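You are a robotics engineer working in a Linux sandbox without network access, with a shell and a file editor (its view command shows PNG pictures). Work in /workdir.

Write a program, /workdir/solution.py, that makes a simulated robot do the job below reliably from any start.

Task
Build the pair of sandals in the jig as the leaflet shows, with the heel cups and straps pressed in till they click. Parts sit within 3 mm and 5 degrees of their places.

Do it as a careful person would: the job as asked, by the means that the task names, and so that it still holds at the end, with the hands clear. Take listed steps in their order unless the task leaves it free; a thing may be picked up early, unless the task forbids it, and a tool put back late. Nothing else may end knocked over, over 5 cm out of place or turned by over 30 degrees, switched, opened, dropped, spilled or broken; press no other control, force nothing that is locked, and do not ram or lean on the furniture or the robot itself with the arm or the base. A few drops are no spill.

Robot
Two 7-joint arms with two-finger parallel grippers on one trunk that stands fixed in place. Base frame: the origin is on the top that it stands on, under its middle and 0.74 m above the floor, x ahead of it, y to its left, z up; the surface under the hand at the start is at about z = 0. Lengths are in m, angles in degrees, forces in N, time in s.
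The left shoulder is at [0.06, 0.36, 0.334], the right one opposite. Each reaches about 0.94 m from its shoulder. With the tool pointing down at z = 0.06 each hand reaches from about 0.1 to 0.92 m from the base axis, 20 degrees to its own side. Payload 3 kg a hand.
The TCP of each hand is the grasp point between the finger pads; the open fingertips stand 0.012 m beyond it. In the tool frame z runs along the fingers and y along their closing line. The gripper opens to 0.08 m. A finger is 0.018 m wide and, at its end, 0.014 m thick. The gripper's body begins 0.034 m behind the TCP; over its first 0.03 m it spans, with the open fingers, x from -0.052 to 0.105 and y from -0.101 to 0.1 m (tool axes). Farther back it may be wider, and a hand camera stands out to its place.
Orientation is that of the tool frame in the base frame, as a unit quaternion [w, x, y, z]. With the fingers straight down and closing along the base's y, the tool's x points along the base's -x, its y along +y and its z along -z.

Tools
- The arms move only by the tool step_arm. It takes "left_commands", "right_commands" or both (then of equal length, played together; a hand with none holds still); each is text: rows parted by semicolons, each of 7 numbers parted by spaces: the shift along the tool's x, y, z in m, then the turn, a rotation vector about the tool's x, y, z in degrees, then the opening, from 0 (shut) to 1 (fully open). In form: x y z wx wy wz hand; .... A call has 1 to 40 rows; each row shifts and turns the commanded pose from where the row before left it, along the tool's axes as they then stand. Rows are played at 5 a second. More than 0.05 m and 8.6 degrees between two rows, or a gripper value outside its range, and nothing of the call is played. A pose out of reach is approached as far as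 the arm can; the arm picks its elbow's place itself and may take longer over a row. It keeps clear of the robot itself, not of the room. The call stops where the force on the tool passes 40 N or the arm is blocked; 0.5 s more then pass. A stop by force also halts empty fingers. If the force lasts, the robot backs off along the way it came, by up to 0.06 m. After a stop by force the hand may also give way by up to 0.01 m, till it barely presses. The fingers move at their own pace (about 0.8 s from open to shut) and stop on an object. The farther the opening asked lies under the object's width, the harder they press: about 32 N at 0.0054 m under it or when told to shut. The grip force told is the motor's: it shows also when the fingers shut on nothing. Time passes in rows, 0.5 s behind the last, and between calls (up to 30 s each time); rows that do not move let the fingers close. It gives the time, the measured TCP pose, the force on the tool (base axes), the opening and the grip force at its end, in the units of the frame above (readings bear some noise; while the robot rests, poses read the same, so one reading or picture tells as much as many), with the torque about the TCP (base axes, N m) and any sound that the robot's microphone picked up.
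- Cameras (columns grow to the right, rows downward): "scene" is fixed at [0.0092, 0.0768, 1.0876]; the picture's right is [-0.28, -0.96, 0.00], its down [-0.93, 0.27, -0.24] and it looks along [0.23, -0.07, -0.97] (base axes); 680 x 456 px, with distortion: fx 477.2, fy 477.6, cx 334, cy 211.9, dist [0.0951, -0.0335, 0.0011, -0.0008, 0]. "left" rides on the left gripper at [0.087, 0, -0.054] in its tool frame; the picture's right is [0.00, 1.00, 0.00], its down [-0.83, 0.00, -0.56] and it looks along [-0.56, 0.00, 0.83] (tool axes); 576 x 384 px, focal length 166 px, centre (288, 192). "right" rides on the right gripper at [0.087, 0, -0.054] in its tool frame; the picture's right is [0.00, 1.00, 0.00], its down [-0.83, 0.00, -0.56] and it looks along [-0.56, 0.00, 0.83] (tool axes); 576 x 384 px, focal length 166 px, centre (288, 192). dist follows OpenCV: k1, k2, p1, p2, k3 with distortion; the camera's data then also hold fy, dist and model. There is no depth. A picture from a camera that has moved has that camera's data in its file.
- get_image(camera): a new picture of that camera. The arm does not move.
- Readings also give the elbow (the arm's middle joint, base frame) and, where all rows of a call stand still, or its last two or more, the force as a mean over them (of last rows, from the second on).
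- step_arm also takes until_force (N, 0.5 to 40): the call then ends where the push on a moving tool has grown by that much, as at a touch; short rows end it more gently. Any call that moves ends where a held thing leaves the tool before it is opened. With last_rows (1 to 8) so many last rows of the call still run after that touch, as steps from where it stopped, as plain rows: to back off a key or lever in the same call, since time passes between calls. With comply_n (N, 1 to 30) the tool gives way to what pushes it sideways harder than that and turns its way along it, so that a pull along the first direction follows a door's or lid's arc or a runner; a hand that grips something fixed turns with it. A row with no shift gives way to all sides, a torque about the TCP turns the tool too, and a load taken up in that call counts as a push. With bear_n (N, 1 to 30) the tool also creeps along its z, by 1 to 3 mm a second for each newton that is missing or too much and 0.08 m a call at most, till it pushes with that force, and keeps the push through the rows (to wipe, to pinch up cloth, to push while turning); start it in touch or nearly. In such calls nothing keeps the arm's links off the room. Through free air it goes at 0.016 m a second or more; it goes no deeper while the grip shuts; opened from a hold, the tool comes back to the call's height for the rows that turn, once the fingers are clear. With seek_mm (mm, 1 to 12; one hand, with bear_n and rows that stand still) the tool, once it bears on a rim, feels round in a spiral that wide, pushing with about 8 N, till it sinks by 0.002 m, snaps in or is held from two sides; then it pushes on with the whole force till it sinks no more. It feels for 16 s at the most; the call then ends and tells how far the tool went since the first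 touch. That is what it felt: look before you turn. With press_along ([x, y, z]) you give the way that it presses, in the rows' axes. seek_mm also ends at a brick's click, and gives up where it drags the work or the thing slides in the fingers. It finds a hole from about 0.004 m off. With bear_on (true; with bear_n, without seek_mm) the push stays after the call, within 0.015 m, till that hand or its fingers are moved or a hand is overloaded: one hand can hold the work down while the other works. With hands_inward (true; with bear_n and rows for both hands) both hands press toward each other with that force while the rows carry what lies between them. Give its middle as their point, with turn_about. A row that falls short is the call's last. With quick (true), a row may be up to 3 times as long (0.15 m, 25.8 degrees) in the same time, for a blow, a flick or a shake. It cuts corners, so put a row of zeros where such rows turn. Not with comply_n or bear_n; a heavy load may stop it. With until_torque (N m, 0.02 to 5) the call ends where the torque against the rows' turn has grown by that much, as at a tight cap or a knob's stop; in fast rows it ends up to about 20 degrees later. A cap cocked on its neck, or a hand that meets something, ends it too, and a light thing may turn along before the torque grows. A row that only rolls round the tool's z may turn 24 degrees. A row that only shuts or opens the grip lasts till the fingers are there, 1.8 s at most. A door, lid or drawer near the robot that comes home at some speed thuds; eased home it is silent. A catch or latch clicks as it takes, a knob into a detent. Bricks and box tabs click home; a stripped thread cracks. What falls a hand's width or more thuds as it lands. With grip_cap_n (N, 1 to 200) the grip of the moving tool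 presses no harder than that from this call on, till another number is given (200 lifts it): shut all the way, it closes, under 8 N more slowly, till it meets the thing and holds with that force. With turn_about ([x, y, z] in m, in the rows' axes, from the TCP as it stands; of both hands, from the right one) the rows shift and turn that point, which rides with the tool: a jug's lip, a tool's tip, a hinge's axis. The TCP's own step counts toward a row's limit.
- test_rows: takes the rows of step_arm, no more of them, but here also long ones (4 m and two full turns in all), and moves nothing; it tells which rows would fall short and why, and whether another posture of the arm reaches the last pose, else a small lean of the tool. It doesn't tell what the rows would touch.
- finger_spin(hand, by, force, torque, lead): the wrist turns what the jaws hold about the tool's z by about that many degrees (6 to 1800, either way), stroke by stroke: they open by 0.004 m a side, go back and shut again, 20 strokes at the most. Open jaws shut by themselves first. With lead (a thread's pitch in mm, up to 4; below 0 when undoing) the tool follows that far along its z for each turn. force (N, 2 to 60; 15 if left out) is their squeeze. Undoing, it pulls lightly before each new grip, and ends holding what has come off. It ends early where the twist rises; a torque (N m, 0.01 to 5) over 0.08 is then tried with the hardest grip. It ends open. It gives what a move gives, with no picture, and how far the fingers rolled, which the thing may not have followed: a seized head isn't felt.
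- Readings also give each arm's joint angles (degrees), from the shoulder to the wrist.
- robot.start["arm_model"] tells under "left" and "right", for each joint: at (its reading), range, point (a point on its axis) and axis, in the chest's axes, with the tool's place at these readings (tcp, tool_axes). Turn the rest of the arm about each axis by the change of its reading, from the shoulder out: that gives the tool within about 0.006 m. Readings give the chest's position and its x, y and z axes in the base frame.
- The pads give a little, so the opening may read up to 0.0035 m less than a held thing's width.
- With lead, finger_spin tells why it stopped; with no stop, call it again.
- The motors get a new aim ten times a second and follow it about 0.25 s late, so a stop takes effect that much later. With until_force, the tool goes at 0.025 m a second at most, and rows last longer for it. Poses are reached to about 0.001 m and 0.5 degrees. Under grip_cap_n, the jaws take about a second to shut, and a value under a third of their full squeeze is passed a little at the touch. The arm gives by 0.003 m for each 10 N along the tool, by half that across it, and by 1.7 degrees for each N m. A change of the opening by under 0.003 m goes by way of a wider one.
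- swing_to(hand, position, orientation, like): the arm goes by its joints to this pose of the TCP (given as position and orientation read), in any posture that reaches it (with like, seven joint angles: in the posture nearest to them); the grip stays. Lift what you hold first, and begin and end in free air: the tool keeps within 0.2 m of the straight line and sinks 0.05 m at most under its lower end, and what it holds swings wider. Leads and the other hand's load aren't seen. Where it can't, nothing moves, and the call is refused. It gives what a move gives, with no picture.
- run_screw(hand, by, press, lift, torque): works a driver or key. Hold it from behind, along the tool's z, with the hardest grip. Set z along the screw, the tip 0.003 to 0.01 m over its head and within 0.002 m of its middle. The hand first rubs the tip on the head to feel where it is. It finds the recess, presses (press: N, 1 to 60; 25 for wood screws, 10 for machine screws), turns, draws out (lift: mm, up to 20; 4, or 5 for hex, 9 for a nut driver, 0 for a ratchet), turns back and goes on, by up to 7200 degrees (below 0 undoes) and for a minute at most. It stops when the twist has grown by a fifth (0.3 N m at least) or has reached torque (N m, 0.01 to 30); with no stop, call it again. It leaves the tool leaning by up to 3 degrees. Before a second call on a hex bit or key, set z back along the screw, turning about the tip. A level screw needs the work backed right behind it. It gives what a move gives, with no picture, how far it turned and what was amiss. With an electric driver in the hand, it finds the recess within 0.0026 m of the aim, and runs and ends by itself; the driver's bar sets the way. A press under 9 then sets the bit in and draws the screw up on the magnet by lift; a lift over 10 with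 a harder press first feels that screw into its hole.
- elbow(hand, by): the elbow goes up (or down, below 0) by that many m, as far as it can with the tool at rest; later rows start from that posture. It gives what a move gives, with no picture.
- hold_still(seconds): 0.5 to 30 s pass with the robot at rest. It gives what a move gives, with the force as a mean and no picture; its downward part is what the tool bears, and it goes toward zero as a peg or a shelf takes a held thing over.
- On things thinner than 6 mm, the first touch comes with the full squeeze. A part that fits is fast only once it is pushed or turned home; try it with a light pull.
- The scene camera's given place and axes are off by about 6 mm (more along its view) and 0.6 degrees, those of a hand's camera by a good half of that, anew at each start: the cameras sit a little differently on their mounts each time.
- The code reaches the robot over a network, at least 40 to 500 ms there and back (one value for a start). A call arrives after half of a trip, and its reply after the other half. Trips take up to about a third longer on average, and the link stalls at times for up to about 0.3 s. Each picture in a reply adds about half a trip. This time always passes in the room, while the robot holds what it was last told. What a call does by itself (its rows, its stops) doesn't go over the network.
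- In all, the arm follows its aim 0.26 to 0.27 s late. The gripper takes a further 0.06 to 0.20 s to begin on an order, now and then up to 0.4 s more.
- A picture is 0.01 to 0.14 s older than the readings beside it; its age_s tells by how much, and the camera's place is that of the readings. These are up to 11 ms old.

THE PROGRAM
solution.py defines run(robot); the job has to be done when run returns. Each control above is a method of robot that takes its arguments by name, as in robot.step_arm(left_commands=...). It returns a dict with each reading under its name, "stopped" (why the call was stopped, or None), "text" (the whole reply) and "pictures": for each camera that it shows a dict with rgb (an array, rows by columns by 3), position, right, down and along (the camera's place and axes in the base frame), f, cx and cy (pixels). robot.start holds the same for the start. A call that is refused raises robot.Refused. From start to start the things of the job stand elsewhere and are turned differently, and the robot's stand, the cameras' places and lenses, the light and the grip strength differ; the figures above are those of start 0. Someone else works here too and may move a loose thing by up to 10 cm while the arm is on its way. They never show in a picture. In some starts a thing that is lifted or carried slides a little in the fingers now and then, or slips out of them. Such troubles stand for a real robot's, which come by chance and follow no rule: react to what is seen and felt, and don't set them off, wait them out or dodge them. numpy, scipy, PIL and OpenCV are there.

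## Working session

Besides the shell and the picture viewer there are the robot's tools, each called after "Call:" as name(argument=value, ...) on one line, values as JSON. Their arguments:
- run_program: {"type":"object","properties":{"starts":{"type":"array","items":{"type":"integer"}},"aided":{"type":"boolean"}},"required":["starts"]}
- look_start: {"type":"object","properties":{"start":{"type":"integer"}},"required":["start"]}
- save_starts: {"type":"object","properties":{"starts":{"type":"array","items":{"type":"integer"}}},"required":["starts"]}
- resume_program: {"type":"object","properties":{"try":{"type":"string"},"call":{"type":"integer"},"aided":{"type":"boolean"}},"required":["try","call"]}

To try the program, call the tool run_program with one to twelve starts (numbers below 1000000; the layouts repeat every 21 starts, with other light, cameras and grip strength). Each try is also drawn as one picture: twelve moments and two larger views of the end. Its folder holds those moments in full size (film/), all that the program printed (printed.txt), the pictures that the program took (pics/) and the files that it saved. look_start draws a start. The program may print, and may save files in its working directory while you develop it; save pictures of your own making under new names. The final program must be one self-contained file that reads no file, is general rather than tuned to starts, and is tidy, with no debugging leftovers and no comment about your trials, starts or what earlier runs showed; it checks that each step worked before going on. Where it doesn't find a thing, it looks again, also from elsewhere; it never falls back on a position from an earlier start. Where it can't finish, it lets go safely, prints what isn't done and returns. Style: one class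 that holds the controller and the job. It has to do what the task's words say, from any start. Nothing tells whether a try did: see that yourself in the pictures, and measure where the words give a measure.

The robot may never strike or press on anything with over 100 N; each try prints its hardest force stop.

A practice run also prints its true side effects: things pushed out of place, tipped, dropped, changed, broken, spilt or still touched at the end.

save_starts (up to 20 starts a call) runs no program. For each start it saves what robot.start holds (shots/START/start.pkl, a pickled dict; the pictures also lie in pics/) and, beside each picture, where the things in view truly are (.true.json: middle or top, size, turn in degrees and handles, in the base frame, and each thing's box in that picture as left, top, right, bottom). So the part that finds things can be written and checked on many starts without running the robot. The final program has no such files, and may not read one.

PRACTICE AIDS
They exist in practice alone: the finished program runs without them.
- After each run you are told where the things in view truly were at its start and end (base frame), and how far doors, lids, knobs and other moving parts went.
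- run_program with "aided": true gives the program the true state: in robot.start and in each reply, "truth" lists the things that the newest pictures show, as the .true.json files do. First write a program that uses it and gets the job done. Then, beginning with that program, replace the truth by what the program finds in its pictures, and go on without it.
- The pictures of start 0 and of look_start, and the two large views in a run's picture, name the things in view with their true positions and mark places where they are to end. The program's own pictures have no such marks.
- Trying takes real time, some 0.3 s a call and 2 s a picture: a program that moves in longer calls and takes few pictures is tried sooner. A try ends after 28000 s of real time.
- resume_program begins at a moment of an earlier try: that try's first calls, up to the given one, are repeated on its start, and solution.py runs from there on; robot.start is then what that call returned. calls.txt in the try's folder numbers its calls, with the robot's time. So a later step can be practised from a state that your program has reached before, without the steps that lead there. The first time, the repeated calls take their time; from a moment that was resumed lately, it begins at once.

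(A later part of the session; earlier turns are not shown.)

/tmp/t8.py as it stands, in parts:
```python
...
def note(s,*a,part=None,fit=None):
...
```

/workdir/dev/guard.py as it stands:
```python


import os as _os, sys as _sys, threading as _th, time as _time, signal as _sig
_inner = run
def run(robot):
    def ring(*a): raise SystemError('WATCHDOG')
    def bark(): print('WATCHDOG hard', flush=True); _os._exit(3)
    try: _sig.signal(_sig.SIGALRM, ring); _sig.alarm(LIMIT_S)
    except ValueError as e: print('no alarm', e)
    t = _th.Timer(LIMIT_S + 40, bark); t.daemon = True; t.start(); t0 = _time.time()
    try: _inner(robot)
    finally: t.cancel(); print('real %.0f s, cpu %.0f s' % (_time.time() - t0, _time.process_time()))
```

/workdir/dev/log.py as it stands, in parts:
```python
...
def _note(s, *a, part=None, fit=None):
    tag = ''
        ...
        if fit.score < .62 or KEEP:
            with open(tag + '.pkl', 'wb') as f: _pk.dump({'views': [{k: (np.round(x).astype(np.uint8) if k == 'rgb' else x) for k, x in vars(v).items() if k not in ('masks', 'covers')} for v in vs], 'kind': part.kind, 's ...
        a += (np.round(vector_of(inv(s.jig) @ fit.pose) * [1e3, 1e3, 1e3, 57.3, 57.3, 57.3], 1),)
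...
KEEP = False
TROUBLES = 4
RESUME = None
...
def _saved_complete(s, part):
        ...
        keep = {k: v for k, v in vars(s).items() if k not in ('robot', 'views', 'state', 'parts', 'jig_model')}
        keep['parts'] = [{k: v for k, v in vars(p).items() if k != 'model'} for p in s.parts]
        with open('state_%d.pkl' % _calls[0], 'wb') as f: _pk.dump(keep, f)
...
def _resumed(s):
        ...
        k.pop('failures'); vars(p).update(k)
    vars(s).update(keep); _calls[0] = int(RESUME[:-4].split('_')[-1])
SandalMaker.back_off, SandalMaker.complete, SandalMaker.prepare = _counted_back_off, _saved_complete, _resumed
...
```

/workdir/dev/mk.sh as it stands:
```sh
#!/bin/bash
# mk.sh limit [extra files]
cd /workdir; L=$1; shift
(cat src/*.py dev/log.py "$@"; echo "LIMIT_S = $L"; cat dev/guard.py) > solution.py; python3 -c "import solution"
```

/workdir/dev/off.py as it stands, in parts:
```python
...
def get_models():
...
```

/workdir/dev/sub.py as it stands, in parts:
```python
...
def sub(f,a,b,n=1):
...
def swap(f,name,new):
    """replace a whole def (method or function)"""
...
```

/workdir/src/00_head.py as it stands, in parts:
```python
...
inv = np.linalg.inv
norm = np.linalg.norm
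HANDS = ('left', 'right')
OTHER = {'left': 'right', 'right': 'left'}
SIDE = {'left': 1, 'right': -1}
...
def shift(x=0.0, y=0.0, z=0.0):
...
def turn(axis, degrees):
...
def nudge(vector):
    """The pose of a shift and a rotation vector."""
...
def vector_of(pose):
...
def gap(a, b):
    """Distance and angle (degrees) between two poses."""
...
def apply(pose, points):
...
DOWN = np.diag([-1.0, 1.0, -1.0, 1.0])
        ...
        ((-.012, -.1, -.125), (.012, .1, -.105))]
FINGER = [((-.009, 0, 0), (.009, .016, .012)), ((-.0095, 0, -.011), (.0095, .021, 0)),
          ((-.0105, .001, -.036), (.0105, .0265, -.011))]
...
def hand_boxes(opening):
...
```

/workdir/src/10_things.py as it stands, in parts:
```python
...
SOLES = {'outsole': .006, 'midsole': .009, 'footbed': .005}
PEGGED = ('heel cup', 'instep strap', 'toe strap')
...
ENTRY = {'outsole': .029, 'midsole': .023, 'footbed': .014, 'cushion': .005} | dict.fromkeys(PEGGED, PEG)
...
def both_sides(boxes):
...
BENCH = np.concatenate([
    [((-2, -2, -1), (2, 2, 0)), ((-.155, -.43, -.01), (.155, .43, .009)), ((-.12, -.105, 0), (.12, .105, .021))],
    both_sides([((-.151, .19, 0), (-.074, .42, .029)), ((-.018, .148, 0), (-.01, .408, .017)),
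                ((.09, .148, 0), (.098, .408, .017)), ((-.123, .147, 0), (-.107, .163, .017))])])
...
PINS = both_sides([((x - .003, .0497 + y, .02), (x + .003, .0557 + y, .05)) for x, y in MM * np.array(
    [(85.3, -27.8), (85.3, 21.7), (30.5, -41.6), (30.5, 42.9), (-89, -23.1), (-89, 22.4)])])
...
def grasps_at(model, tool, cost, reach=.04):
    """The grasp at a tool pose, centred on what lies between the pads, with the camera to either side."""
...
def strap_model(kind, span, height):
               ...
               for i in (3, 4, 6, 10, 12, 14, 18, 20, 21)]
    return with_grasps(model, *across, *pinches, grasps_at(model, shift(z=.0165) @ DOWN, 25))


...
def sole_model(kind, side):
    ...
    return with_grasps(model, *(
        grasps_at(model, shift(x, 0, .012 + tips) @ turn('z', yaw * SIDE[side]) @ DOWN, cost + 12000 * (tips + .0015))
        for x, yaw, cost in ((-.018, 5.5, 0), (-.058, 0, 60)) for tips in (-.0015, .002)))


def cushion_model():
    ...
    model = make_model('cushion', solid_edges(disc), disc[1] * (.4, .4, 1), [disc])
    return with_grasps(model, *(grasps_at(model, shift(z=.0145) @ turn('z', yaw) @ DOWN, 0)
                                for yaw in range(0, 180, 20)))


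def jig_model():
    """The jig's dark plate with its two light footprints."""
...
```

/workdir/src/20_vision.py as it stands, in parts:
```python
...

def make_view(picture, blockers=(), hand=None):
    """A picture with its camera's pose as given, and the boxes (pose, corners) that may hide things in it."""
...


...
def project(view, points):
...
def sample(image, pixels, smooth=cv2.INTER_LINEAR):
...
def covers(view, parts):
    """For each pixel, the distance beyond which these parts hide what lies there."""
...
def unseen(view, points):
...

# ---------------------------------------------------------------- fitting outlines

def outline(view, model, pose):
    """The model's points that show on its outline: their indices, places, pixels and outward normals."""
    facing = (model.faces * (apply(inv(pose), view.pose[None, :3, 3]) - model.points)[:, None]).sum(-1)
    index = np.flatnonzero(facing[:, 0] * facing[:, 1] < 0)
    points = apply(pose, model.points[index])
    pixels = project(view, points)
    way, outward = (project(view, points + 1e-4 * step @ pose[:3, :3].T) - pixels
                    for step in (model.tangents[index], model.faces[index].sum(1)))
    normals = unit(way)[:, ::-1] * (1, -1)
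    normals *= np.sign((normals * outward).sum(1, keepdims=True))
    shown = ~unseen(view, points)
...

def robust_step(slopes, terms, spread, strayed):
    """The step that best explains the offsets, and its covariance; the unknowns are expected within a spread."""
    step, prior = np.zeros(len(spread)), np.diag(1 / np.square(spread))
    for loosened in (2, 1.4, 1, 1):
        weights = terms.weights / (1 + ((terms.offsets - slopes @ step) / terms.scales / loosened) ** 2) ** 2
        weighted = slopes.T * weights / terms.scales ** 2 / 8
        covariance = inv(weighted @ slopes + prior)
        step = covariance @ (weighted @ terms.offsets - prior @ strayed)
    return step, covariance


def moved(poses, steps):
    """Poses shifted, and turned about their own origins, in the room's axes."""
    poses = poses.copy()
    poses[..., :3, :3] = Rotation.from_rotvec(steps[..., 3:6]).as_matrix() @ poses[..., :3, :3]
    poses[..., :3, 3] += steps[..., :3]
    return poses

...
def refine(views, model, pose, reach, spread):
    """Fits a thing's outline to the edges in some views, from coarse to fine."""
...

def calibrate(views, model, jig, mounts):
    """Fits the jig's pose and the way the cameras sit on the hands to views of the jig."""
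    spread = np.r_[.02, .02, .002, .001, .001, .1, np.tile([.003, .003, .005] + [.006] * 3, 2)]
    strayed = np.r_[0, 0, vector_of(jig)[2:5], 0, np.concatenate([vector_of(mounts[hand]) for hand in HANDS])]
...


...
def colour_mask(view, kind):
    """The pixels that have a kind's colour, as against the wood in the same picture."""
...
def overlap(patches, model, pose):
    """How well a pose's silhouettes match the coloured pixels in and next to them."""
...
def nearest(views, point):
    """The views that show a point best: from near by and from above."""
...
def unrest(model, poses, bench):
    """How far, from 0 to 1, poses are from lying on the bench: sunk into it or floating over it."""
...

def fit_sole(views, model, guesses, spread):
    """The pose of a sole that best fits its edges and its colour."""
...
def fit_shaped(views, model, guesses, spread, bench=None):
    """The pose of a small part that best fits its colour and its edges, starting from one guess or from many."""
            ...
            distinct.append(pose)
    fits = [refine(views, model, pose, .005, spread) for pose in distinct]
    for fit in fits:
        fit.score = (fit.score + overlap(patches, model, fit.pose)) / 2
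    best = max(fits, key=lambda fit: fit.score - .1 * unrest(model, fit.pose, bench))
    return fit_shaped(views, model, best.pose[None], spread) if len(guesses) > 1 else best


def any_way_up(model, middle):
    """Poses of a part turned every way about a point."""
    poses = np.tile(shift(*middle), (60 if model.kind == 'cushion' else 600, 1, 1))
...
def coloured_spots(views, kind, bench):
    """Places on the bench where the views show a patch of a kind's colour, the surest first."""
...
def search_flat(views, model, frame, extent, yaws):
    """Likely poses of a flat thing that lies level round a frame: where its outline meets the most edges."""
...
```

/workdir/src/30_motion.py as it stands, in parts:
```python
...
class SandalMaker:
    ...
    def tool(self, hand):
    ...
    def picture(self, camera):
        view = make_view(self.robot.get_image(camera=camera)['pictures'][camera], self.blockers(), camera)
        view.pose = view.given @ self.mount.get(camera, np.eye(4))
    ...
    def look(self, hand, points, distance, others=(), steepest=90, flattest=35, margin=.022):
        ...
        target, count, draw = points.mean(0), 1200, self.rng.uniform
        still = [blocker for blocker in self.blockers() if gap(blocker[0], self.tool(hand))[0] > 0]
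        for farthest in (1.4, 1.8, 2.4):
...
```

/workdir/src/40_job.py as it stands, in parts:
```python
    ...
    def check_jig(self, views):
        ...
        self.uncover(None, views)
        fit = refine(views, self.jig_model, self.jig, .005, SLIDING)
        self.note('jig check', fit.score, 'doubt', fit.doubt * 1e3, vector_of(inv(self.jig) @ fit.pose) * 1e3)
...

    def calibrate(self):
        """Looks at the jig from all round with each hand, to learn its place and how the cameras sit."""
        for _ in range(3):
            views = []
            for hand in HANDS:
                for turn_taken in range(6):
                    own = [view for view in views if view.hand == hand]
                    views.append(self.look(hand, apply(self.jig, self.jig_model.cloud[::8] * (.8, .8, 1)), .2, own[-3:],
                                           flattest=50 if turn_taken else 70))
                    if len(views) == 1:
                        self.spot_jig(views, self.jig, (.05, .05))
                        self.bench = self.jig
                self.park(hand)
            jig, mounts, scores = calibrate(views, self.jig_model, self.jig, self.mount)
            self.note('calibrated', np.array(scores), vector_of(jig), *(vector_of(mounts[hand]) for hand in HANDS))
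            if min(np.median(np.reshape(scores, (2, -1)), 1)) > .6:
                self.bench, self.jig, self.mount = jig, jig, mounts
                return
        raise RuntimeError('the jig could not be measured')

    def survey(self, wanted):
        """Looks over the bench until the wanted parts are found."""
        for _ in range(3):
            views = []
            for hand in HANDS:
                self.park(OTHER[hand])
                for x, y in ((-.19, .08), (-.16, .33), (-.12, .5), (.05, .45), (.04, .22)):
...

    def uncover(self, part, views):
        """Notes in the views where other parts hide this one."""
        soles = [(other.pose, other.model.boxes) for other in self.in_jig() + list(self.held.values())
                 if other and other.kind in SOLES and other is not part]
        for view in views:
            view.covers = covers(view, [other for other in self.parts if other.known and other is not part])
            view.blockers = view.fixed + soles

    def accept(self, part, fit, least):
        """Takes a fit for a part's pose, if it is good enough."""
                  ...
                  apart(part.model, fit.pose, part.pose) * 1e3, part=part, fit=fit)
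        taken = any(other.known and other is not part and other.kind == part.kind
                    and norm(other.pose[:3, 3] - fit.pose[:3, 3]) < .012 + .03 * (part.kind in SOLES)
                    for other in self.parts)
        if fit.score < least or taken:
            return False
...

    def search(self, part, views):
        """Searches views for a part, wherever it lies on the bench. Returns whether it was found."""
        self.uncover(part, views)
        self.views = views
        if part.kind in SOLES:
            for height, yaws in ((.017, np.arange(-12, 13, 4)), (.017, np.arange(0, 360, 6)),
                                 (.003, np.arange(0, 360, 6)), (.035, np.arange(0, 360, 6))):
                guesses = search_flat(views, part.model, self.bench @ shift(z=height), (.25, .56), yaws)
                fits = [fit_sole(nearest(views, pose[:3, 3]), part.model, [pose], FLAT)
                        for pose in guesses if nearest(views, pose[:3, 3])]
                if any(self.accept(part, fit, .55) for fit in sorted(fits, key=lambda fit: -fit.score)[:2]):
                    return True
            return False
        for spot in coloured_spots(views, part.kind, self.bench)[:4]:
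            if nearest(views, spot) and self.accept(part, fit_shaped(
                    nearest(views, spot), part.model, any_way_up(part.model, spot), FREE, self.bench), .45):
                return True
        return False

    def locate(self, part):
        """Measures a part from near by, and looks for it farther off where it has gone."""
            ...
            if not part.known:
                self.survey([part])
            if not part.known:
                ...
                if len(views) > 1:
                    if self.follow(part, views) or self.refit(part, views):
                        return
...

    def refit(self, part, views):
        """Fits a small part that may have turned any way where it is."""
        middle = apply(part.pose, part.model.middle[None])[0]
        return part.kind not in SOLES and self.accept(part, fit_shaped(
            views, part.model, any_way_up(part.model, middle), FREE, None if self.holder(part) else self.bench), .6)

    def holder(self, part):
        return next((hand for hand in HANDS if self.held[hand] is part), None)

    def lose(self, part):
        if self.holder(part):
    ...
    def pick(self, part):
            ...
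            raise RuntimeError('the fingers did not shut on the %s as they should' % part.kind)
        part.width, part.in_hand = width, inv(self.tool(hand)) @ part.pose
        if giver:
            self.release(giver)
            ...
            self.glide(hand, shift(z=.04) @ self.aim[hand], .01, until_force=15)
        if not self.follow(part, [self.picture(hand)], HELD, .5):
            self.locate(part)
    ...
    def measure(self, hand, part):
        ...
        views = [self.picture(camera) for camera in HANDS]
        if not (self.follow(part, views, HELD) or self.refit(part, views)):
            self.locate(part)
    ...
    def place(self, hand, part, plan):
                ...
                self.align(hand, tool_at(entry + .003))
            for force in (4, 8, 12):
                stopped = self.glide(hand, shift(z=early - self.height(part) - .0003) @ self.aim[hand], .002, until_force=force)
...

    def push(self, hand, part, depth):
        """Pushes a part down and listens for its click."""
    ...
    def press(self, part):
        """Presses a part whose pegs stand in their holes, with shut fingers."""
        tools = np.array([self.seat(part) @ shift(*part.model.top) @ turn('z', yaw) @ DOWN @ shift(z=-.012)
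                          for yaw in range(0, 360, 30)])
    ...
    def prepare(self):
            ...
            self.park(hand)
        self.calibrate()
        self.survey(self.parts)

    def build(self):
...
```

View /workdir/v/a.png

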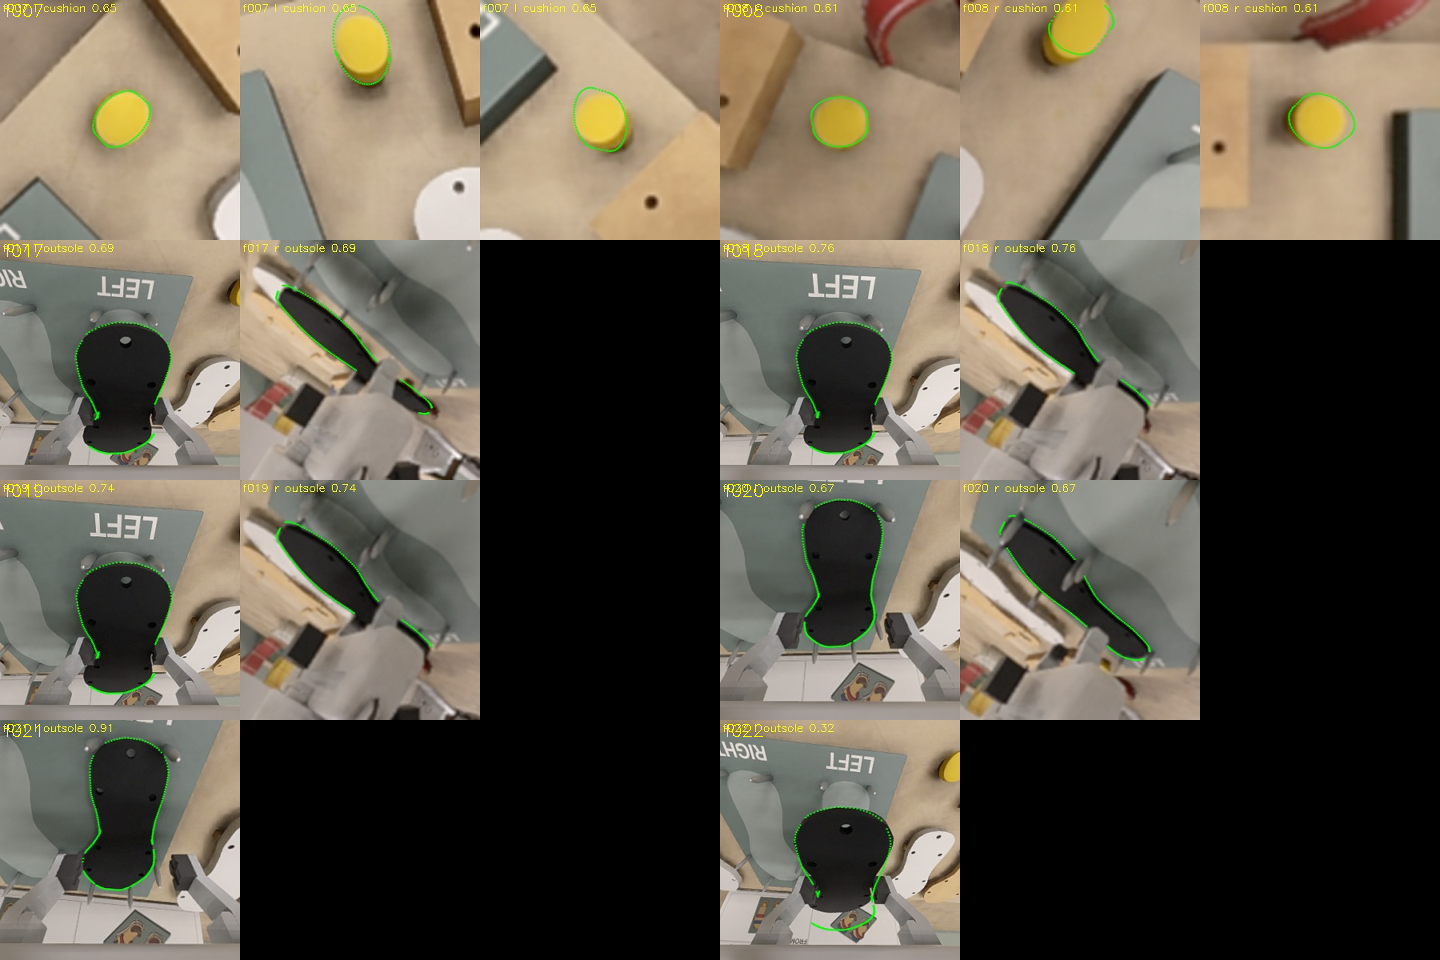

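```bash
cd /workdir && export OMP_NUM_THREADS=1 OPENBLAS_NUM_THREADS=1; python3 - <<'E'
exec(open('dev/sub.py').read())
sub(H,"FINGER = [((-.009, 0, 0), (.009, .016, .012)),","TIP = .013\nFINGER = [((-.009, 0, 0), (.009, .016, TIP)),")
sub(T,"shift(x, 0, .012 + tips) @ turn('z', yaw * SIDE[side]) @ DOWN, cost + 12000 * (tips + .0015))\n        for x, yaw, cost in ((-.018, 5.5, 0), (-.058, 0, 60)) for tips in (-.0015, .002)))",
 "shift(x, 0, TIP + tips) @ turn('z', yaw * SIDE[side]) @ DOWN, cost + 12000 * (tips + .0015))\n        for x, yaw, cost in ((-.018, 3.7, 0), (-.058, 0, 60)) for tips in (-.0015, .0015)))")
sub(T,"""grasps_at(model, shift(z=.0145) @ turn('z', yaw) @ DOWN, 0)
                                for yaw in range(0, 180, 20)))""","""grasps_at(model, shift(z=TIP + tips) @ turn('z', yaw) @ DOWN, cost)
                                for yaw in range(0, 180, 20) for tips, cost in ((.0025, 0), (.005, 60))))""")
sub(T,"grasps_at(model, shift(z=.0165) @ DOWN, 25)","grasps_at(model, shift(z=TIP + .0045) @ DOWN, 25)")
swap(V,'robust_step','''
def robust_step(slopes, terms, spread, strayed):
    """The step that best explains the offsets, and its covariance; the unknowns are expected within a spread."""
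    step, prior = np.zeros(len(spread)), inv(spread @ spread.T)
    for loosened in (2, 1.4, 1, 1):
        weights = terms.weights / (1 + ((terms.offsets - slopes @ step) / terms.scales / loosened) ** 2) ** 2
        weighted = slopes.T * weights / terms.scales ** 2 / 8
        covariance = inv(weighted @ slopes + prior)
        step = covariance @ (weighted @ terms.offsets - prior @ strayed)
    return step, covariance


def spread_about(frame, spread, pose):
    """A spread that is given along and about a frame's axes, as shifts and turns of a pose."""
    axes = frame[:3, :3]
    return np.block([[axes, np.cross(axes.T, pose[:3, 3] - frame[:3, 3]).T], [0 * axes, axes]]) @ spread
''')
sub(V,"spread = np.r_[.02, .02, .002, .001, .001, .1, np.tile([.003, .003, .005] + [.006] * 3, 2)]","spread = np.diag([.02, .02, .002, .001, .001, .1] + 2 * [.003, .003, .005, .006, .006, .006])")
sub(V,"# ---------------------------------------------------------------- fitting outlines\n","""# ---------------------------------------------------------------- fitting outlines

# How far a fit may be expected to shift and turn a pose.
FREE = np.diag([.01, .01, .01, .3, .3, .3])
FLAT = np.diag([.01, .01, .005, .02, .02, .3])
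LEVEL = np.diag([.01, .01, .001, .001, .001, .1])
SLIDING = np.diag([.004, .004, .0003, .0005, .0005, .03])
STEADY = np.diag([.002, .002, .0007, .01, .01, .04])
SEATED = np.diag([.001, .001, .0005, .004, .004, .01])
HELD = np.diag([.003, .001, .003, .02, .1, .03])      # in the tool's axes

""")
s=open(M).read(); a=s.index('FREE = '); b=s.index('\n\nclass'); open(M,'w').write(s[:a]+s[b:])
swap(V,'fit_sole','''
def fit_sole(views, model, pose, spread, reaches=(.007, .003)):
    """The pose of a sole that best fits its edges and its colour."""
    fits = [refine(views, model, pose, reach, spread) for reach in reaches]
    for fit in fits:
        points = apply(fit.pose, model.inside)
        coloured = np.concatenate([sample(np.uint8(colour_mask(view, model.kind)), project(view, points),
                                          cv2.INTER_NEAREST)[~unseen(view, points)] for view in views])
        fit.score *= min(1, .3 + coloured.sum() / (len(coloured) + 1))
    return max(fits, key=lambda fit: fit.score)


def fit_leaning_sole(views, model, pose, about):
    """The same for a sole that may lean any way about a point."""
    for lean in (14, 7):
        leans = [turn('x', lean * a) @ turn('y', lean * b) for a, b in ((0, 0), (1, 0), (-1, 0), (0, 1), (0, -1))]
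        fit = max((fit_sole(views, model, pose @ shift(*about) @ leaning @ shift(*-about), FREE, [.001 * lean])
                   for leaning in leans), key=lambda fit: fit.score)
        pose = fit.pose
    return fit
''')
sub(V,"""    fits = [refine(views, model, pose, .005, spread) for pose in distinct]
    for fit in fits:
        fit.score = (fit.score + overlap(patches, model, fit.pose)) / 2
    best = max(fits, key=lambda fit: fit.score - .1 * unrest(model, fit.pose, bench))
    return fit_shaped(views, model, best.pose[None], spread) if len(guesses) > 1 else best
""","""    fits = [refine(views, model, pose, .005, spread) for pose in distinct]
    if model.kind == 'cushion':
        level = shift(*(distinct[0] @ shift(*model.middle))[:3, 3] - model.middle)
        fits.append(refine(views, model, level, .005, FLAT))
    for fit in fits:
        fit.score = (fit.score + overlap(patches, model, fit.pose)) / 2
    best = max(fits, key=lambda fit: fit.score - .1 * unrest(model, fit.pose, bench) + .04 * (fit is fits[len(distinct):][:1]))
    return fit_shaped(views, model, best.pose[None], spread) if len(guesses) > 1 else best
""".replace("(fit is fits[len(distinct):][:1])","(fit in fits[len(distinct):])").replace("(fit in fits[len(distinct):])","(fit.pose[2, 2] > .999)"))
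swap(M,'blockers','''
    def robot_boxes(self):
        """The arms' feet and the hands as boxes that hide what is behind them."""
        return [(np.eye(4), both_sides([((-.09, .29, 0), (.125, .43, .3))]))] + [
            (self.tool(hand), np.delete(hand_boxes(self.width(hand)), (2, 3), 0) + [[-.0007], [.0007]])
            for hand in HANDS]

    def bench_boxes(self, skip=None):
        """The same for the bench, the jig's pins and the soles that are held or lie in the jig."""
        return [(self.bench, BENCH[1:] + [[.0015], [-.0015]]), (self.jig, PINS)] + [
            (part.pose, part.model.boxes) for part in self.in_jig() + list(self.held.values())
            if part and part.kind in SOLES and part is not skip]
''')
sub(M,"self.blockers(), camera)","self.robot_boxes(), camera)")
sub(M,"still = [blocker for blocker in self.blockers() if gap(blocker[0], self.tool(hand))[0] > 0]","still = [boxes for boxes in self.robot_boxes() if gap(boxes[0], self.tool(hand))[0] > 0]\n        still += self.bench_boxes()[:2]")
swap(J,'uncover','''
    def uncover(self, part, views):
        """Notes in the views where other things hide a part."""
        for view in views:
            view.covers = covers(view, [other for other in self.parts if other.known and other is not part])
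            view.blockers = view.fixed + self.bench_boxes(part)
''')
swap(J,'calibrate','''
    def calibrate(self):
        """Looks at the jig from all round with each hand, to learn its place and how the cameras sit."""
        for _ in range(3):
            near, far = [], []
            for hand in HANDS:
                self.park(OTHER[hand])
                for taken in range(5):
                    near.append(self.look(hand, apply(self.jig, self.jig_model.cloud[::8] * (.8, .8, 1)), .2,
                                          near[len(near) - taken:][-3:], flattest=50 if taken else 70))
                    if len(near) == 1 and self.spot_jig(near, self.jig, (.12, .12)):
                        self.bench = self.jig
                far += self.scan(hand)
            jig, mounts, scores = calibrate(near + far, self.jig_model, self.jig, self.mount)
            self.note('calibrated', np.array(scores), vector_of(jig), *(vector_of(mounts[hand]) for hand in HANDS))
            if min(np.median(np.reshape(scores[:len(near)], (2, -1)), 1)) > .6:
                self.bench, self.jig, self.mount = jig, jig, mounts
                return far
        raise RuntimeError('the jig could not be measured')

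    def scan(self, hand):
        """Pictures of a hand's half of the bench."""
        area = np.array([(a, b, .03) for a in (-.05, .05) for b in (-.07, .07)])
        return [self.look(hand, apply(self.bench @ shift(x, y * SIDE[hand]), area), .24, flattest=62)
                for x, y in ((-.19, .08), (-.16, .33), (-.12, .5), (.05, .45), (.04, .22))]
''')
swap(J,'survey','''
    def survey(self, part):
        """Looks over the whole bench for a part."""
        views = []
        for hand in HANDS if part.pose[1, 3] > 0 else HANDS[::-1]:
            self.park(OTHER[hand])
            views += self.scan(hand)
            if self.search(part, views):
                return
''')
swap(J,'follow','''
    def follow(self, part, views, spread=None, least=.6):
        """Fits a part to views, starting where it is thought to be. Returns whether it is there."""
        self.uncover(part, views)
        self.views = views
        if spread is None and self.holder(part):
            spread = spread_about(self.tool(self.holder(part)), HELD, part.pose)
        elif spread is None:
            spread = FLAT if part.kind in SOLES else FREE
        if part.kind in SOLES:
            return self.accept(part, fit_sole(views, part.model, part.pose, spread), least)
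        return self.accept(part, fit_shaped(views, part.model, part.pose[None], spread), least)
''')
swap(J,'search','''
    def search(self, part, views):
        """Searches views for a part, wherever it lies on the bench. Returns whether it was found."""
        self.uncover(part, views)
        self.views = views
        if part.kind not in SOLES:
            return any(self.accept(part, fit_shaped(nearest(views, spot), part.model, any_way_up(part.model, spot),
                                                    FREE, self.bench), .48)
                       for spot in coloured_spots(views, part.kind, self.bench)[:4] if nearest(views, spot))
        fits, all_round = [], np.arange(0, 360, 6)
        for height, yaws in ((.017, np.arange(-12, 13, 4)), (.02, all_round), (.003, all_round), (.037, all_round)):
            fits += [fit_sole(nearest(views, pose[:3, 3]), part.model, pose, FLAT)
                     for pose in search_flat(views, part.model, self.bench @ shift(z=height), (.25, .56), yaws)
                     if nearest(views, pose[:3, 3]) and not self.is_taken(part, pose)]
            fits.sort(key=lambda fit: -fit.score)
            if fits and self.accept(part, fits[0], .6):
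                return True
        return any(self.accept(part, fit_leaning_sole(nearest(views, fit.pose[:3, 3]), part.model, fit.pose, np.zeros(3)), .55)
                   for fit in fits[:3] if nearest(views, fit.pose[:3, 3]))
''')
sub(J,"""        taken = any(other.known and other is not part and other.kind == part.kind
                    and norm(other.pose[:3, 3] - fit.pose[:3, 3]) < .012 + .03 * (part.kind in SOLES)
                    for other in self.parts)
        if fit.score < least or taken:""","""        if fit.score < least or self.is_taken(part, fit.pose):""")
sub(J,"    def accept(self, part, fit, least):",'''    def is_taken(self, part, pose):
        """Whether the other part of the same kind is known to be at this place."""
        other, middle = self.part(part.kind, OTHER[part.side]), shift(*part.model.middle)
        return other.known and gap(other.pose @ middle, pose @ middle)[0] < (.04 if part.kind in SOLES else .016)

    def accept(self, part, fit, least):''')
swap(J,'refit','''
    def refit(self, part, views):
        """Fits a part that may have turned far where it is."""
        holder = self.holder(part)
        if part.kind in SOLES:
            about = inv(part.in_hand)[:3, 3] * (1, 1, 0) if holder else np.zeros(3)
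            return self.accept(part, fit_leaning_sole(views, part.model, part.pose, about), .6)
        guesses = any_way_up(part.model, apply(part.pose, part.model.middle[None])[0])
        return self.accept(part, fit_shaped(views, part.model, guesses, FREE, None if holder else self.bench), .6)
''')
sub(J,"self.survey([part])","self.survey(part)")
sub(J,"""        self.calibrate()
        self.survey(self.parts)
""","""        views = self.calibrate()
        for part in sorted(self.parts, key=lambda part: part.kind == 'heel cup'):
            self.search(part, views)
""")
sub(J,"if not self.follow(part, [self.picture(hand)], HELD, .5):","if not self.follow(part, [self.picture(hand)], least=.5):")
sub(J,"self.follow(part, views, HELD) or","self.follow(part, views) or")
sub(J,"fit = refine(views, self.jig_model, self.jig, .005, SLIDING)","x, y, _, _, _, yaw = vector_of(inv(self.bench) @ self.jig)\n        fit = refine(views, self.jig_model, self.bench @ nudge([x, y, 0, 0, 0, yaw]), .005, SLIDING)")
sub(J,"@ DOWN @ shift(z=-.012)","@ DOWN @ shift(z=-TIP)")
sub(J,"part.width, part.in_hand = width, inv(self.tool(hand)) @ part.pose\n",
 "part.width, part.in_hand = width, shift(*(inv(self.tool(hand)) @ tool)[:3, 3] * (1, 0, 1)) @ inv(grasps.tools[index])\n")
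s=open(J).read(); a=s.index("            for force in (4, 8, 12):"); b=s.index("    def push(")
open(J,'w').write(s[:a]+'''            if self.lower(hand, part, early):
                break
            self.glide(hand, shift(z=entry + .01 - self.height(part)) @ self.aim[hand], .004, until_force=20)
        else:
            self.set_down(hand)
            raise RuntimeError('the %s does not go in' % part.kind)
        if part.kind in PEGGED and not early:
            self.push(hand, part, self.height(part) + .004)
        self.release(hand)
        self.inspect(part, self.seat(part) @ twin)

    def lower(self, hand, part, early):
        """Lowers a part into its seat by feel, gently at first. Returns whether it went in."""
        goal, near = (early, early + .003) if part.kind in PEGGED else (0, min(early + .005, ENTRY[part.kind] - .001))
        for force in (4, 8, 12):
            stopped = self.glide(hand, shift(z=goal - self.height(part)) @ self.aim[hand], .002, until_force=force)
            self.note('lowered', stopped, self.height(part) * 1e3, self.state[hand + '_force'], self.heard)
            on_top = part.kind not in SOLES and self.height(part) > ENTRY[part.kind] - .003
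            if not stopped or on_top or self.height(part) < near:
                break
        return not stopped or self.height(part) < near

    def inspect(self, part, seat):
        """Checks with both cameras that a part that was let go of lies in its seat, or finds how else it lies."""
        views, left_at = [self.picture(camera) for camera in HANDS], part.pose
        part.pose = seat
        part.sure = self.follow(part, views, SEATED, .65)
        if not part.sure:
            part.pose = left_at
            part.sure = self.follow(part, views, FREE, .65)

'''+s[b:])
sub(L,"        keep['parts'] =","        keep['readings'] = {k: v for k, v in s.state.items() if k.startswith(('left_', 'right_', 'time'))}\n        keep['parts'] =")
sub(L,"    vars(s).update(keep); _calls","    keep.pop('readings'); vars(s).update(keep); _calls")
sub(L,"if k not in ('masks', 'covers')}","if k not in ('masks', 'covers', 'fixed')}")
E
cat > /tmp/a3.py <<'E'
exec(open('dev/off.py').read())
ms=get_models()
def loadf(f):
    d=pickle.load(open(f,'rb')); vs=[]
    for v in d['views']:
        v=SimpleNamespace(**v); v.rgb=v.rgb.astype(np.float32); v.masks={}; v.covers=np.full(v.rgb.shape[:2],np.inf,np.float32); vs.append(v)
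    return d,vs
ims=[]
for f in ['015_start2/f018','015_start2/f033','015_start2/f055','015_start2/f059','015_start2/f075','015_start2/f202','016_start8/f023','016_start2/f006']:
    d,vs=loadf('runs/%s.pkl'%f); m=ms[d['kind'],d['side']]; t=time.time()
    fit=fit_leaning_sole(vs,m,d['to'],np.zeros(3)); f0=fit_sole(vs,m,d['to'],FLAT)
    print(f,len(vs),'%.2f %.2f'%(f0.score,fit.score),vector_of(inv(d['jig'])@fit.pose)*[1e3,1e3,1e3,57.3,57.3,57.3],'%.1fs'%(time.time()-t))
for f in ['016_start8/f008','016_start2/f014']:
    d,vs=loadf('runs/%s.pkl'%f); m=ms[d['kind'],d['side']]; t=time.time()
    fit=fit_shaped(vs,m,any_way_up(m,d['to'][:3,3]),FREE,d['jig'])
    print(f,len(vs),'%.2f'%(fit.score),vector_of(inv(d['jig'])@fit.pose)*[1e3,1e3,1e3,57.3,57.3,57.3],'%.1fs'%(time.time()-t))
E
python3 /tmp/a3.py; sed -n '/^def loadf/,/return d,vs/p' /tmp/a3.py >> dev/off.py
```

```text
015_start2/f018 2 0.77 0.78 [-69.06 -83.93  23.57  -0.42  -1.43 -82.  ] 3.2s
015_start2/f033 2 0.84 0.85 [-72.36 -59.33  34.94  -4.7   13.26 -66.29] 3.2s
015_start2/f055 2 0.41 0.85 [-103.46   33.12   39.89   21.64    7.89    8.1 ] 3.2s
015_start2/f059 3 0.54 0.64 [-103.45   33.79   41.06   21.98    8.32    7.59] 4.3s
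015_start2/f075 3 0.43 0.86 [-103.42   33.13   38.97   21.31    7.73    8.08] 3.6s
015_start2/f202 3 0.41 0.78 [-102.24   32.89   39.22   20.85    7.92    8.02] 4.2s
016_start8/f023 2 0.40 0.74 [ 1.48 52.39 81.11 -3.77 10.18  1.71] 3.0s
016_start2/f006 3 0.52 0.52 [  49.64 -276.47   18.48    0.24   -0.15   -0.31] 6.0s
016_start8/f008 3 0.73 [-115.53 -155.26   15.36   -0.09   -0.08    1.19] 1.6s
016_start2/f014 3 0.65 [-114.32  153.78   16.81    0.1    -0.18    0.49] 1.7s
```

```bash
cd /workdir && sed -i 's/^TROUBLES = 4/TROUBLES = 5/' dev/log.py && dev/mk.sh 1800
```

```text
(no output)
```

Call:
run_program(starts=[8,2,3])

```text
start 8: the program crashed; ended at 483 s after 276 calls; force stops 0; side effects: none; picture: runs/017_start8/film.png
truly, at the start (base frame, m): left sandal outsole middle [0.412, 0.365, 0.02], turned 0.0 degrees; left sandal midsole middle [0.412, 0.17, 0.022], turned 0.0 degrees; left sandal footbed middle [0.412, 0.268, 0.02], turned 0.0 degrees; heel cushion middle [0.252, 0.145, 0.021], turned -90.0 degrees; right sandal outsole middle [0.412, -0.385, 0.02], turned 0.0 degrees; right sandal midsole middle [0.412, -0.19, 0.022], turned 0.0 degrees; right sandal footbed middle [0.412, -0.288, 0.02], turned 0.0 degrees; heel cushion middle [0.252, -0.165, 0.021], turned -90.0 degrees; heel cup middle [0.169, -0.01, 0.025], turned -167.0 degrees; instep strap middle [0.174, 0.193, 0.01], turned -74.0 degrees; toe strap middle [0.243, 0.427, 0.023], turned 93.0 degrees; heel cup middle [0.188, -0.289, 0.025], turned 19.0 degrees; instep strap middle [0.189, -0.147, 0.03], turned -130.0 degrees; toe strap middle [0.242, -0.484, 0.023], turned 118.0 degrees; sandal leaflet middle [0.637, -0.01, 0.133], turned -90.0 degrees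; sandal jig middle [0.367, -0.01, 0.03], turned -90.0 degrees
truly, at the end (base frame, m): left sandal outsole middle [0.367, 0.043, 0.024], turned 0.0 degrees; left sandal midsole middle [0.367, 0.043, 0.032], turned 0.0 degrees; left sandal footbed middle [0.367, 0.042, 0.039], turned 0.0 degrees; heel cushion middle [0.147, 0.081, 0.004], turned 19.0 degrees; right sandal outsole middle [0.367, -0.061, 0.024], turned 0.0 degrees; right sandal midsole middle [0.366, -0.063, 0.032], turned 0.0 degrees; right sandal footbed middle [0.367, -0.063, 0.039], turned 0.0 degrees; heel cushion middle [0.252, -0.165, 0.021], turned -90.0 degrees; heel cup middle [0.169, -0.01, 0.025], turned -167.0 degrees; instep strap middle [0.174, 0.193, 0.01], turned -34.0 degrees; toe strap middle [0.243, 0.427, 0.023], turned 93.0 degrees; heel cup middle [0.188, -0.289, 0.025], turned 19.0 degrees; instep strap middle [0.189, -0.147, 0.03], turned -130.0 degrees; sandal jig middle [0.367, -0.01, 0.03], turned -90.0 degrees; sandal board middle [0.367, -0.01, 0.015], turned -90.0 degrees; sandal leaflet middle [0.637, -0.01, 0.133], turned -90.0 degrees
ered stopped in row 2 (right hand): 7.155 [0.4, 0.1, 1.2] 
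  449 c265 f059 fit left cushion 0.7096 doubt 0.613 moved 0.3492 [-61.4  51.2  51.4  -1.3   0.1 -20.4]
  449 c265 f060 fit left footbed 0.8792 doubt 0.2008 moved 0.4949 [ 1.  52.2 35.8 -0.1  0.1 -0.1]
  453 c266  align [-0.1957 -0.1981  0.3595] 0.2057
  453 c268 f061 fit left cushion 0.6906 doubt 0.6042 moved 0.5965 [-61.8  51.3  43.6   0.   -0.6 -20.1]
  453 c268 f062 fit left footbed 0.8821 doubt 0.2014 moved 0.2404 [ 1.2 52.2 35.7 -0.1  0.  -0.1]
Trying again: the cushion has turned in the fingers.
      place:1542 <- complete:1623
  456 c269  offers 0 None
      refused c271 swing_to it found no way there; nothing moved [-28. -34.  67. 121. 109. -20.  -0.]
Trying again: the right arm found no way to its goal.
      travel:1066 <- set_down:1505 <- offer:1485 <- complete:1625
  463 c271  offers 0 None
      c274 step_arm stopped=stopped in row 18 (right hand): the force on the tool changed by as much as heard=None
Trying again: the cushion could not be handed over.
      offer:1486 <- complete:1625
real 508 s, cpu 119 s
Traceback (most recent call last):
  File "solution.py", line 1625, in complete
    self.offer(holder, part)
    ~~~~~~~~~~^^^^^^^^^^^^^^
  File "solution.py", line 1486, in offer
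    raise RuntimeError('the %s could not be handed over' % part.kind)
RuntimeError: the cushion could not be handed over

During handling of the above exception, another exception occurred:

Traceback (most recent call last):
  File "solution.py", line 1761, in run
    try: _inner(robot)
         ~~~~~~^^^^^^^
  File "solution.py", line 1749, in run
    SandalMaker(_Counted(robot)).run()
    ~~~~~~~~~~~~~~~~~~~~~~~~~~~~~~~~^^
  File "solution.py", line 1673, in run
    self.build()
    ~~~~~~~~~~^^
  File "solution.py", line 1667, in build
    self.complete(part)
    ~~~~~~~~~~~~~^^^^^^
  File "solution.py", line 1740, in _saved_complete
    _complete(s, part)
    ~~~~~~~~~^^^^^^^^^
  File "solution.py", line 1639, in complete
    self.back_off()
    ~~~~~~~~~~~~~^^
  File "solution.py", line 1731, in _counted_back_off
    if _troubles[0] >= TROUBLES: raise SystemError('too many troubles')
                                 ^^^^^^^^^^^^^^^^^^^^^^^^^^^^^^^^^^^^^^
SystemError: too many troubles

start 2: the program crashed; ended at 464 s after 275 calls; force stops 0; side effects: sd pad right is still touched; picture: runs/017_start2/film.png
truly, at the start (base frame, m): left sandal outsole middle [0.412, 0.365, 0.02], turned 0.0 degrees; left sandal midsole middle [0.412, 0.17, 0.022], turned 0.0 degrees; left sandal footbed middle [0.412, 0.268, 0.02], turned 0.0 degrees; heel cushion middle [0.252, 0.145, 0.021], turned -90.0 degrees; right sandal outsole middle [0.412, -0.386, 0.02], turned 0.0 degrees; right sandal midsole middle [0.412, -0.191, 0.022], turned 0.0 degrees; right sandal footbed middle [0.412, -0.288, 0.02], turned 0.0 degrees; heel cushion middle [0.252, -0.165, 0.021], turned -90.0 degrees; heel cup middle [0.212, 0.458, 0.025], turned -114.0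 degrees; instep strap middle [0.328, 0.498, 0.01], turned 51.0 degrees; toe strap middle [0.178, 0.378, 0.01], turned -10.0 degrees; heel cup middle [0.163, -0.126, 0.025], turned 102.0 degrees; instep strap middle [0.179, -0.223, 0.01], turned -68.0 degrees; toe strap middle [0.189, -0.413, 0.013], turned 180.0 degrees; sandal leaflet middle [0.643, -0.016, 0.133], turned -91.0 degrees
truly, at the end (base frame, m): left sandal outsole middle [0.368, 0.042, 0.024], turned 0.0 degrees; left sandal midsole middle [0.366, 0.042, 0.032], turned 0.0 degrees; left sandal footbed middle [0.366, 0.043, 0.039], turned 0.0 degrees; heel cushion middle [0.252, 0.145, 0.021], turned -90.0 degrees; right sandal outsole middle [0.367, -0.063, 0.024], turned 0.0 degrees; right sandal midsole middle [0.367, -0.062, 0.032], turned 0.0 degrees; right sandal footbed middle [0.366, -0.063, 0.039], turned 0.0 degrees; heel cushion middle [0.297, -0.063, 0.068], turned -74.0 degrees; heel cup middle [0.212, 0.458, 0.025], turned -114.0 degrees; instep strap middle [0.328, 0.498, 0.01], turned 51.0 degrees; toe strap middle [0.178, 0.378, 0.01], turned -10.0 degrees; instep strap middle [0.179, -0.223, 0.01], turned -68.0 degrees; toe strap middle [0.189, -0.413, 0.013], turned 180.0 degrees; sandal board middle [0.367, -0.01, 0.015], turned -90.0 degrees; sandal jig middle [0.367, -0.01, 0.03], turned -90.0 degrees; sandal leaflet middle [0.643, -0.016, 0.133], turned -91.0 degrees
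ushion 0.7112 doubt 2.062 moved 6.865 [-214.4   77.6   -0.9   -8.5   -0.8    3.2]
  427 c256  pick plan right 18 158 onward 37.25 width 0.026 tool z [ 0.0186 -0.147  -0.989 ]
  445 c263 f056 fit right cushion 0.8266 doubt 2.131 moved 4.501 [-214.6   79.2   -4.3   -0.3    0.1   -1.5]
  446 c264  align [ 0.1197 -0.2634 -0.1838] 0.2724
      c265 step_arm stopped=stopped in row 8 (right hand): the force on the tool changed by as much as  heard=None
  450 c266  gripped right 0.0241 0.026 [ 0.0005  0.0007  0.0008  0.0012  0.0045 -0.001 ] [0.7, 0.0, 0.1]
  454 c269 f057 fit right cushion 0.7993 doubt 2.814 moved 3.804 [-213.1   83.6   59.9   -0.6   -0.1    1.2]
  463 c275 f058 fit right cushion 0.5794 doubt 1.208 moved 0.757 [-64.3 -51.3  59.2  -0.7   0.6 -60.1]
  463 c275 f059 fit right cushion 0.7257 doubt 2.639 moved 9.986 [-70.6 -54.   64.5  -7.5   3.9   1.5]
  463 c275 f060 fit right footbed 0.8543 doubt 0.2927 moved 0.495 [ -0.5 -53.   35.7   0.   -0.1  -0.3]
Trying again: the cushion has turned in the fingers.
      place:1542 <- complete:1623
real 497 s, cpu 128 s
Traceback (most recent call last):
  File "solution.py", line 1623, in complete
    self.place(holder, part, plan)
    ~~~~~~~~~~^^^^^^^^^^^^^^^^^^^^
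  File "solution.py", line 1542, in place
    raise RuntimeError('the %s has turned in the fingers' % part.kind)
RuntimeError: the cushion has turned in the fingers

During handling of the above exception, another exception occurred:

Traceback (most recent call last):
  File "solution.py", line 1761, in run
    try: _inner(robot)
         ~~~~~~^^^^^^^
  File "solution.py", line 1749, in run
    SandalMaker(_Counted(robot)).run()
    ~~~~~~~~~~~~~~~~~~~~~~~~~~~~~~~~^^
  File "solution.py", line 1673, in run
    self.build()
    ~~~~~~~~~~^^
  File "solution.py", line 1667, in build
    self.complete(part)
    ~~~~~~~~~~~~~^^^^^^
  File "solution.py", line 1740, in _saved_complete
    _complete(s, part)
    ~~~~~~~~~^^^^^^^^^
  File "solution.py", line 1639, in complete
    self.back_off()
    ~~~~~~~~~~~~~^^
  File "solution.py", line 1731, in _counted_back_off
    if _troubles[0] >= TROUBLES: raise SystemError('too many troubles')
                                 ^^^^^^^^^^^^^^^^^^^^^^^^^^^^^^^^^^^^^^
SystemError: too many troubles

start 3: the program crashed; ended at 558 s after 310 calls; force stops 0; side effects: none; picture: runs/017_start3/film.png
truly, at the start (base frame, m): left sandal outsole middle [0.412, 0.265, 0.02], turned 0.0 degrees; left sandal midsole middle [0.412, 0.07, 0.022], turned 0.0 degrees; left sandal footbed middle [0.412, 0.168, 0.02], turned 0.0 degrees; heel cushion middle [0.252, 0.045, 0.021], turned -90.0 degrees; right sandal outsole middle [0.412, -0.485, 0.02], turned 0.0 degrees; right sandal midsole middle [0.412, -0.29, 0.022], turned 0.0 degrees; right sandal footbed middle [0.412, -0.388, 0.02], turned 0.0 degrees; heel cushion middle [0.252, -0.265, 0.021], turned -90.0 degrees; heel cup middle [0.167, -0.132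, 0.025], turned -92.0 degrees; instep strap middle [0.174, -0.032, 0.01], turned 102.0 degrees; toe strap middle [0.199, 0.341, 0.023], turned 157.0 degrees; heel cup middle [0.197, -0.573, 0.025], turned -69.0 degrees; instep strap middle [0.132, -0.176, 0.01], turned -7.0 degrees; toe strap middle [0.147, -0.451, 0.023], turned 121.0 degrees; sandal leaflet middle [0.637, -0.11, 0.133], turned -90.0 degrees; sandal jig middle [0.367, -0.11, 0.03], turned -90.0 degrees
truly, at the end (base frame, m): left sandal outsole middle [0.367, -0.057, 0.024], turned 0.0 degrees; left sandal midsole middle [0.367, -0.058, 0.032], turned 0.0 degrees; left sandal footbed middle [0.367, -0.059, 0.039], turned 0.0 degrees; heel cushion middle [0.144, 0.066, 0.004], turned -164.0 degrees; right sandal outsole middle [0.366, -0.163, 0.024], turned 0.0 degrees; right sandal midsole middle [0.367, -0.162, 0.032], turned 0.0 degrees; right sandal footbed middle [0.368, -0.162, 0.039], turned 0.0 degrees; heel cushion middle [0.252, -0.265, 0.021], turned -90.0 degrees; heel cup middle [0.167, -0.132, 0.025], turned -92.0 degrees; instep strap middle [0.174, -0.032, 0.01], turned 102.0 degrees; toe strap middle [0.199, 0.341, 0.023], turned 157.0 degrees; heel cup middle [0.197, -0.573, 0.025], turned -69.0 degrees; instep strap middle [0.132, -0.176, 0.01], turned -7.0 degrees; toe strap middle [0.147, -0.451, 0.023], turned 121.0 degrees; sandal jig middle [0.367, -0.11, 0.03], turned -90.0 degrees; sandal board middle [0.367, -0.11, 0.015], turned -90.0 degrees
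.2 -53.3  35.8  -0.    0.   -0.4]
The right footbed is in place.
==== left cushion from call 286
  507 c286  pick plan left 25 73.17 onward 48.2 width 0.026 tool z [ 0.0021  0.0039 -1.    ]
  526 c293 f054 fit left cushion 0.8411 doubt 2.497 moved 5.42 [-113.2  151.    11.6    0.3    0.3    1. ]
  528 c294  align [-0.0501 -0.0782  0.3233] 0.1643
  531 c296  gripped left 0.0247 0.026 [ 0.0004 -0.0002  0.0003 -0.0013 -0.0025 -0.0005] [0.4, -0.1, -0.1]
  536 c299 f055 fit left cushion 0.8365 doubt 2.26 moved 1.882 [-112.7  150.2   77.1    1.8    0.5    1. ]
  543 c305 f056 fit left cushion 0.6928 doubt 0.6978 moved 5.083 [-62.2  56.   61.1   3.7   1.3 -19.5]
  543 c305 f057 fit left footbed 0.7902 doubt 0.2363 moved 2.407 [-0.  51.2 36.1  0.1  0.2  0.3]
Trying again: the cushion has turned in the fingers.
      place:1542 <- complete:1623
  543 c305  offers 0 None
      c308 step_arm stopped=stopped in row 18 (left hand): the force on the tool changed by as much as  heard=None
Trying again: the cushion could not be handed over.
      offer:1486 <- complete:1625
real 559 s, cpu 129 s
Traceback (most recent call last):
  File "solution.py", line 1625, in complete
    self.offer(holder, part)
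    ~~~~~~~~~~^^^^^^^^^^^^^^
  File "solution.py", line 1486, in offer
    raise RuntimeError('the %s could not be handed over' % part.kind)
RuntimeError: the cushion could not be handed over

During handling of the above exception, another exception occurred:

Traceback (most recent call last):
  File "solution.py", line 1761, in run
    try: _inner(robot)
         ~~~~~~^^^^^^^
  File "solution.py", line 1749, in run
    SandalMaker(_Counted(robot)).run()
    ~~~~~~~~~~~~~~~~~~~~~~~~~~~~~~~~^^
  File "solution.py", line 1673, in run
    self.build()
    ~~~~~~~~~~^^
  File "solution.py", line 1667, in build
    self.complete(part)
    ~~~~~~~~~~~~~^^^^^^
  File "solution.py", line 1740, in _saved_complete
    _complete(s, part)
    ~~~~~~~~~^^^^^^^^^
  File "solution.py", line 1639, in complete
    self.back_off()
    ~~~~~~~~~~~~~^^
  File "solution.py", line 1731, in _counted_back_off
    if _troubles[0] >= TROUBLES: raise SystemError('too many troubles')
                                 ^^^^^^^^^^^^^^^^^^^^^^^^^^^^^^^^^^^^^^
SystemError: too many troubles
```

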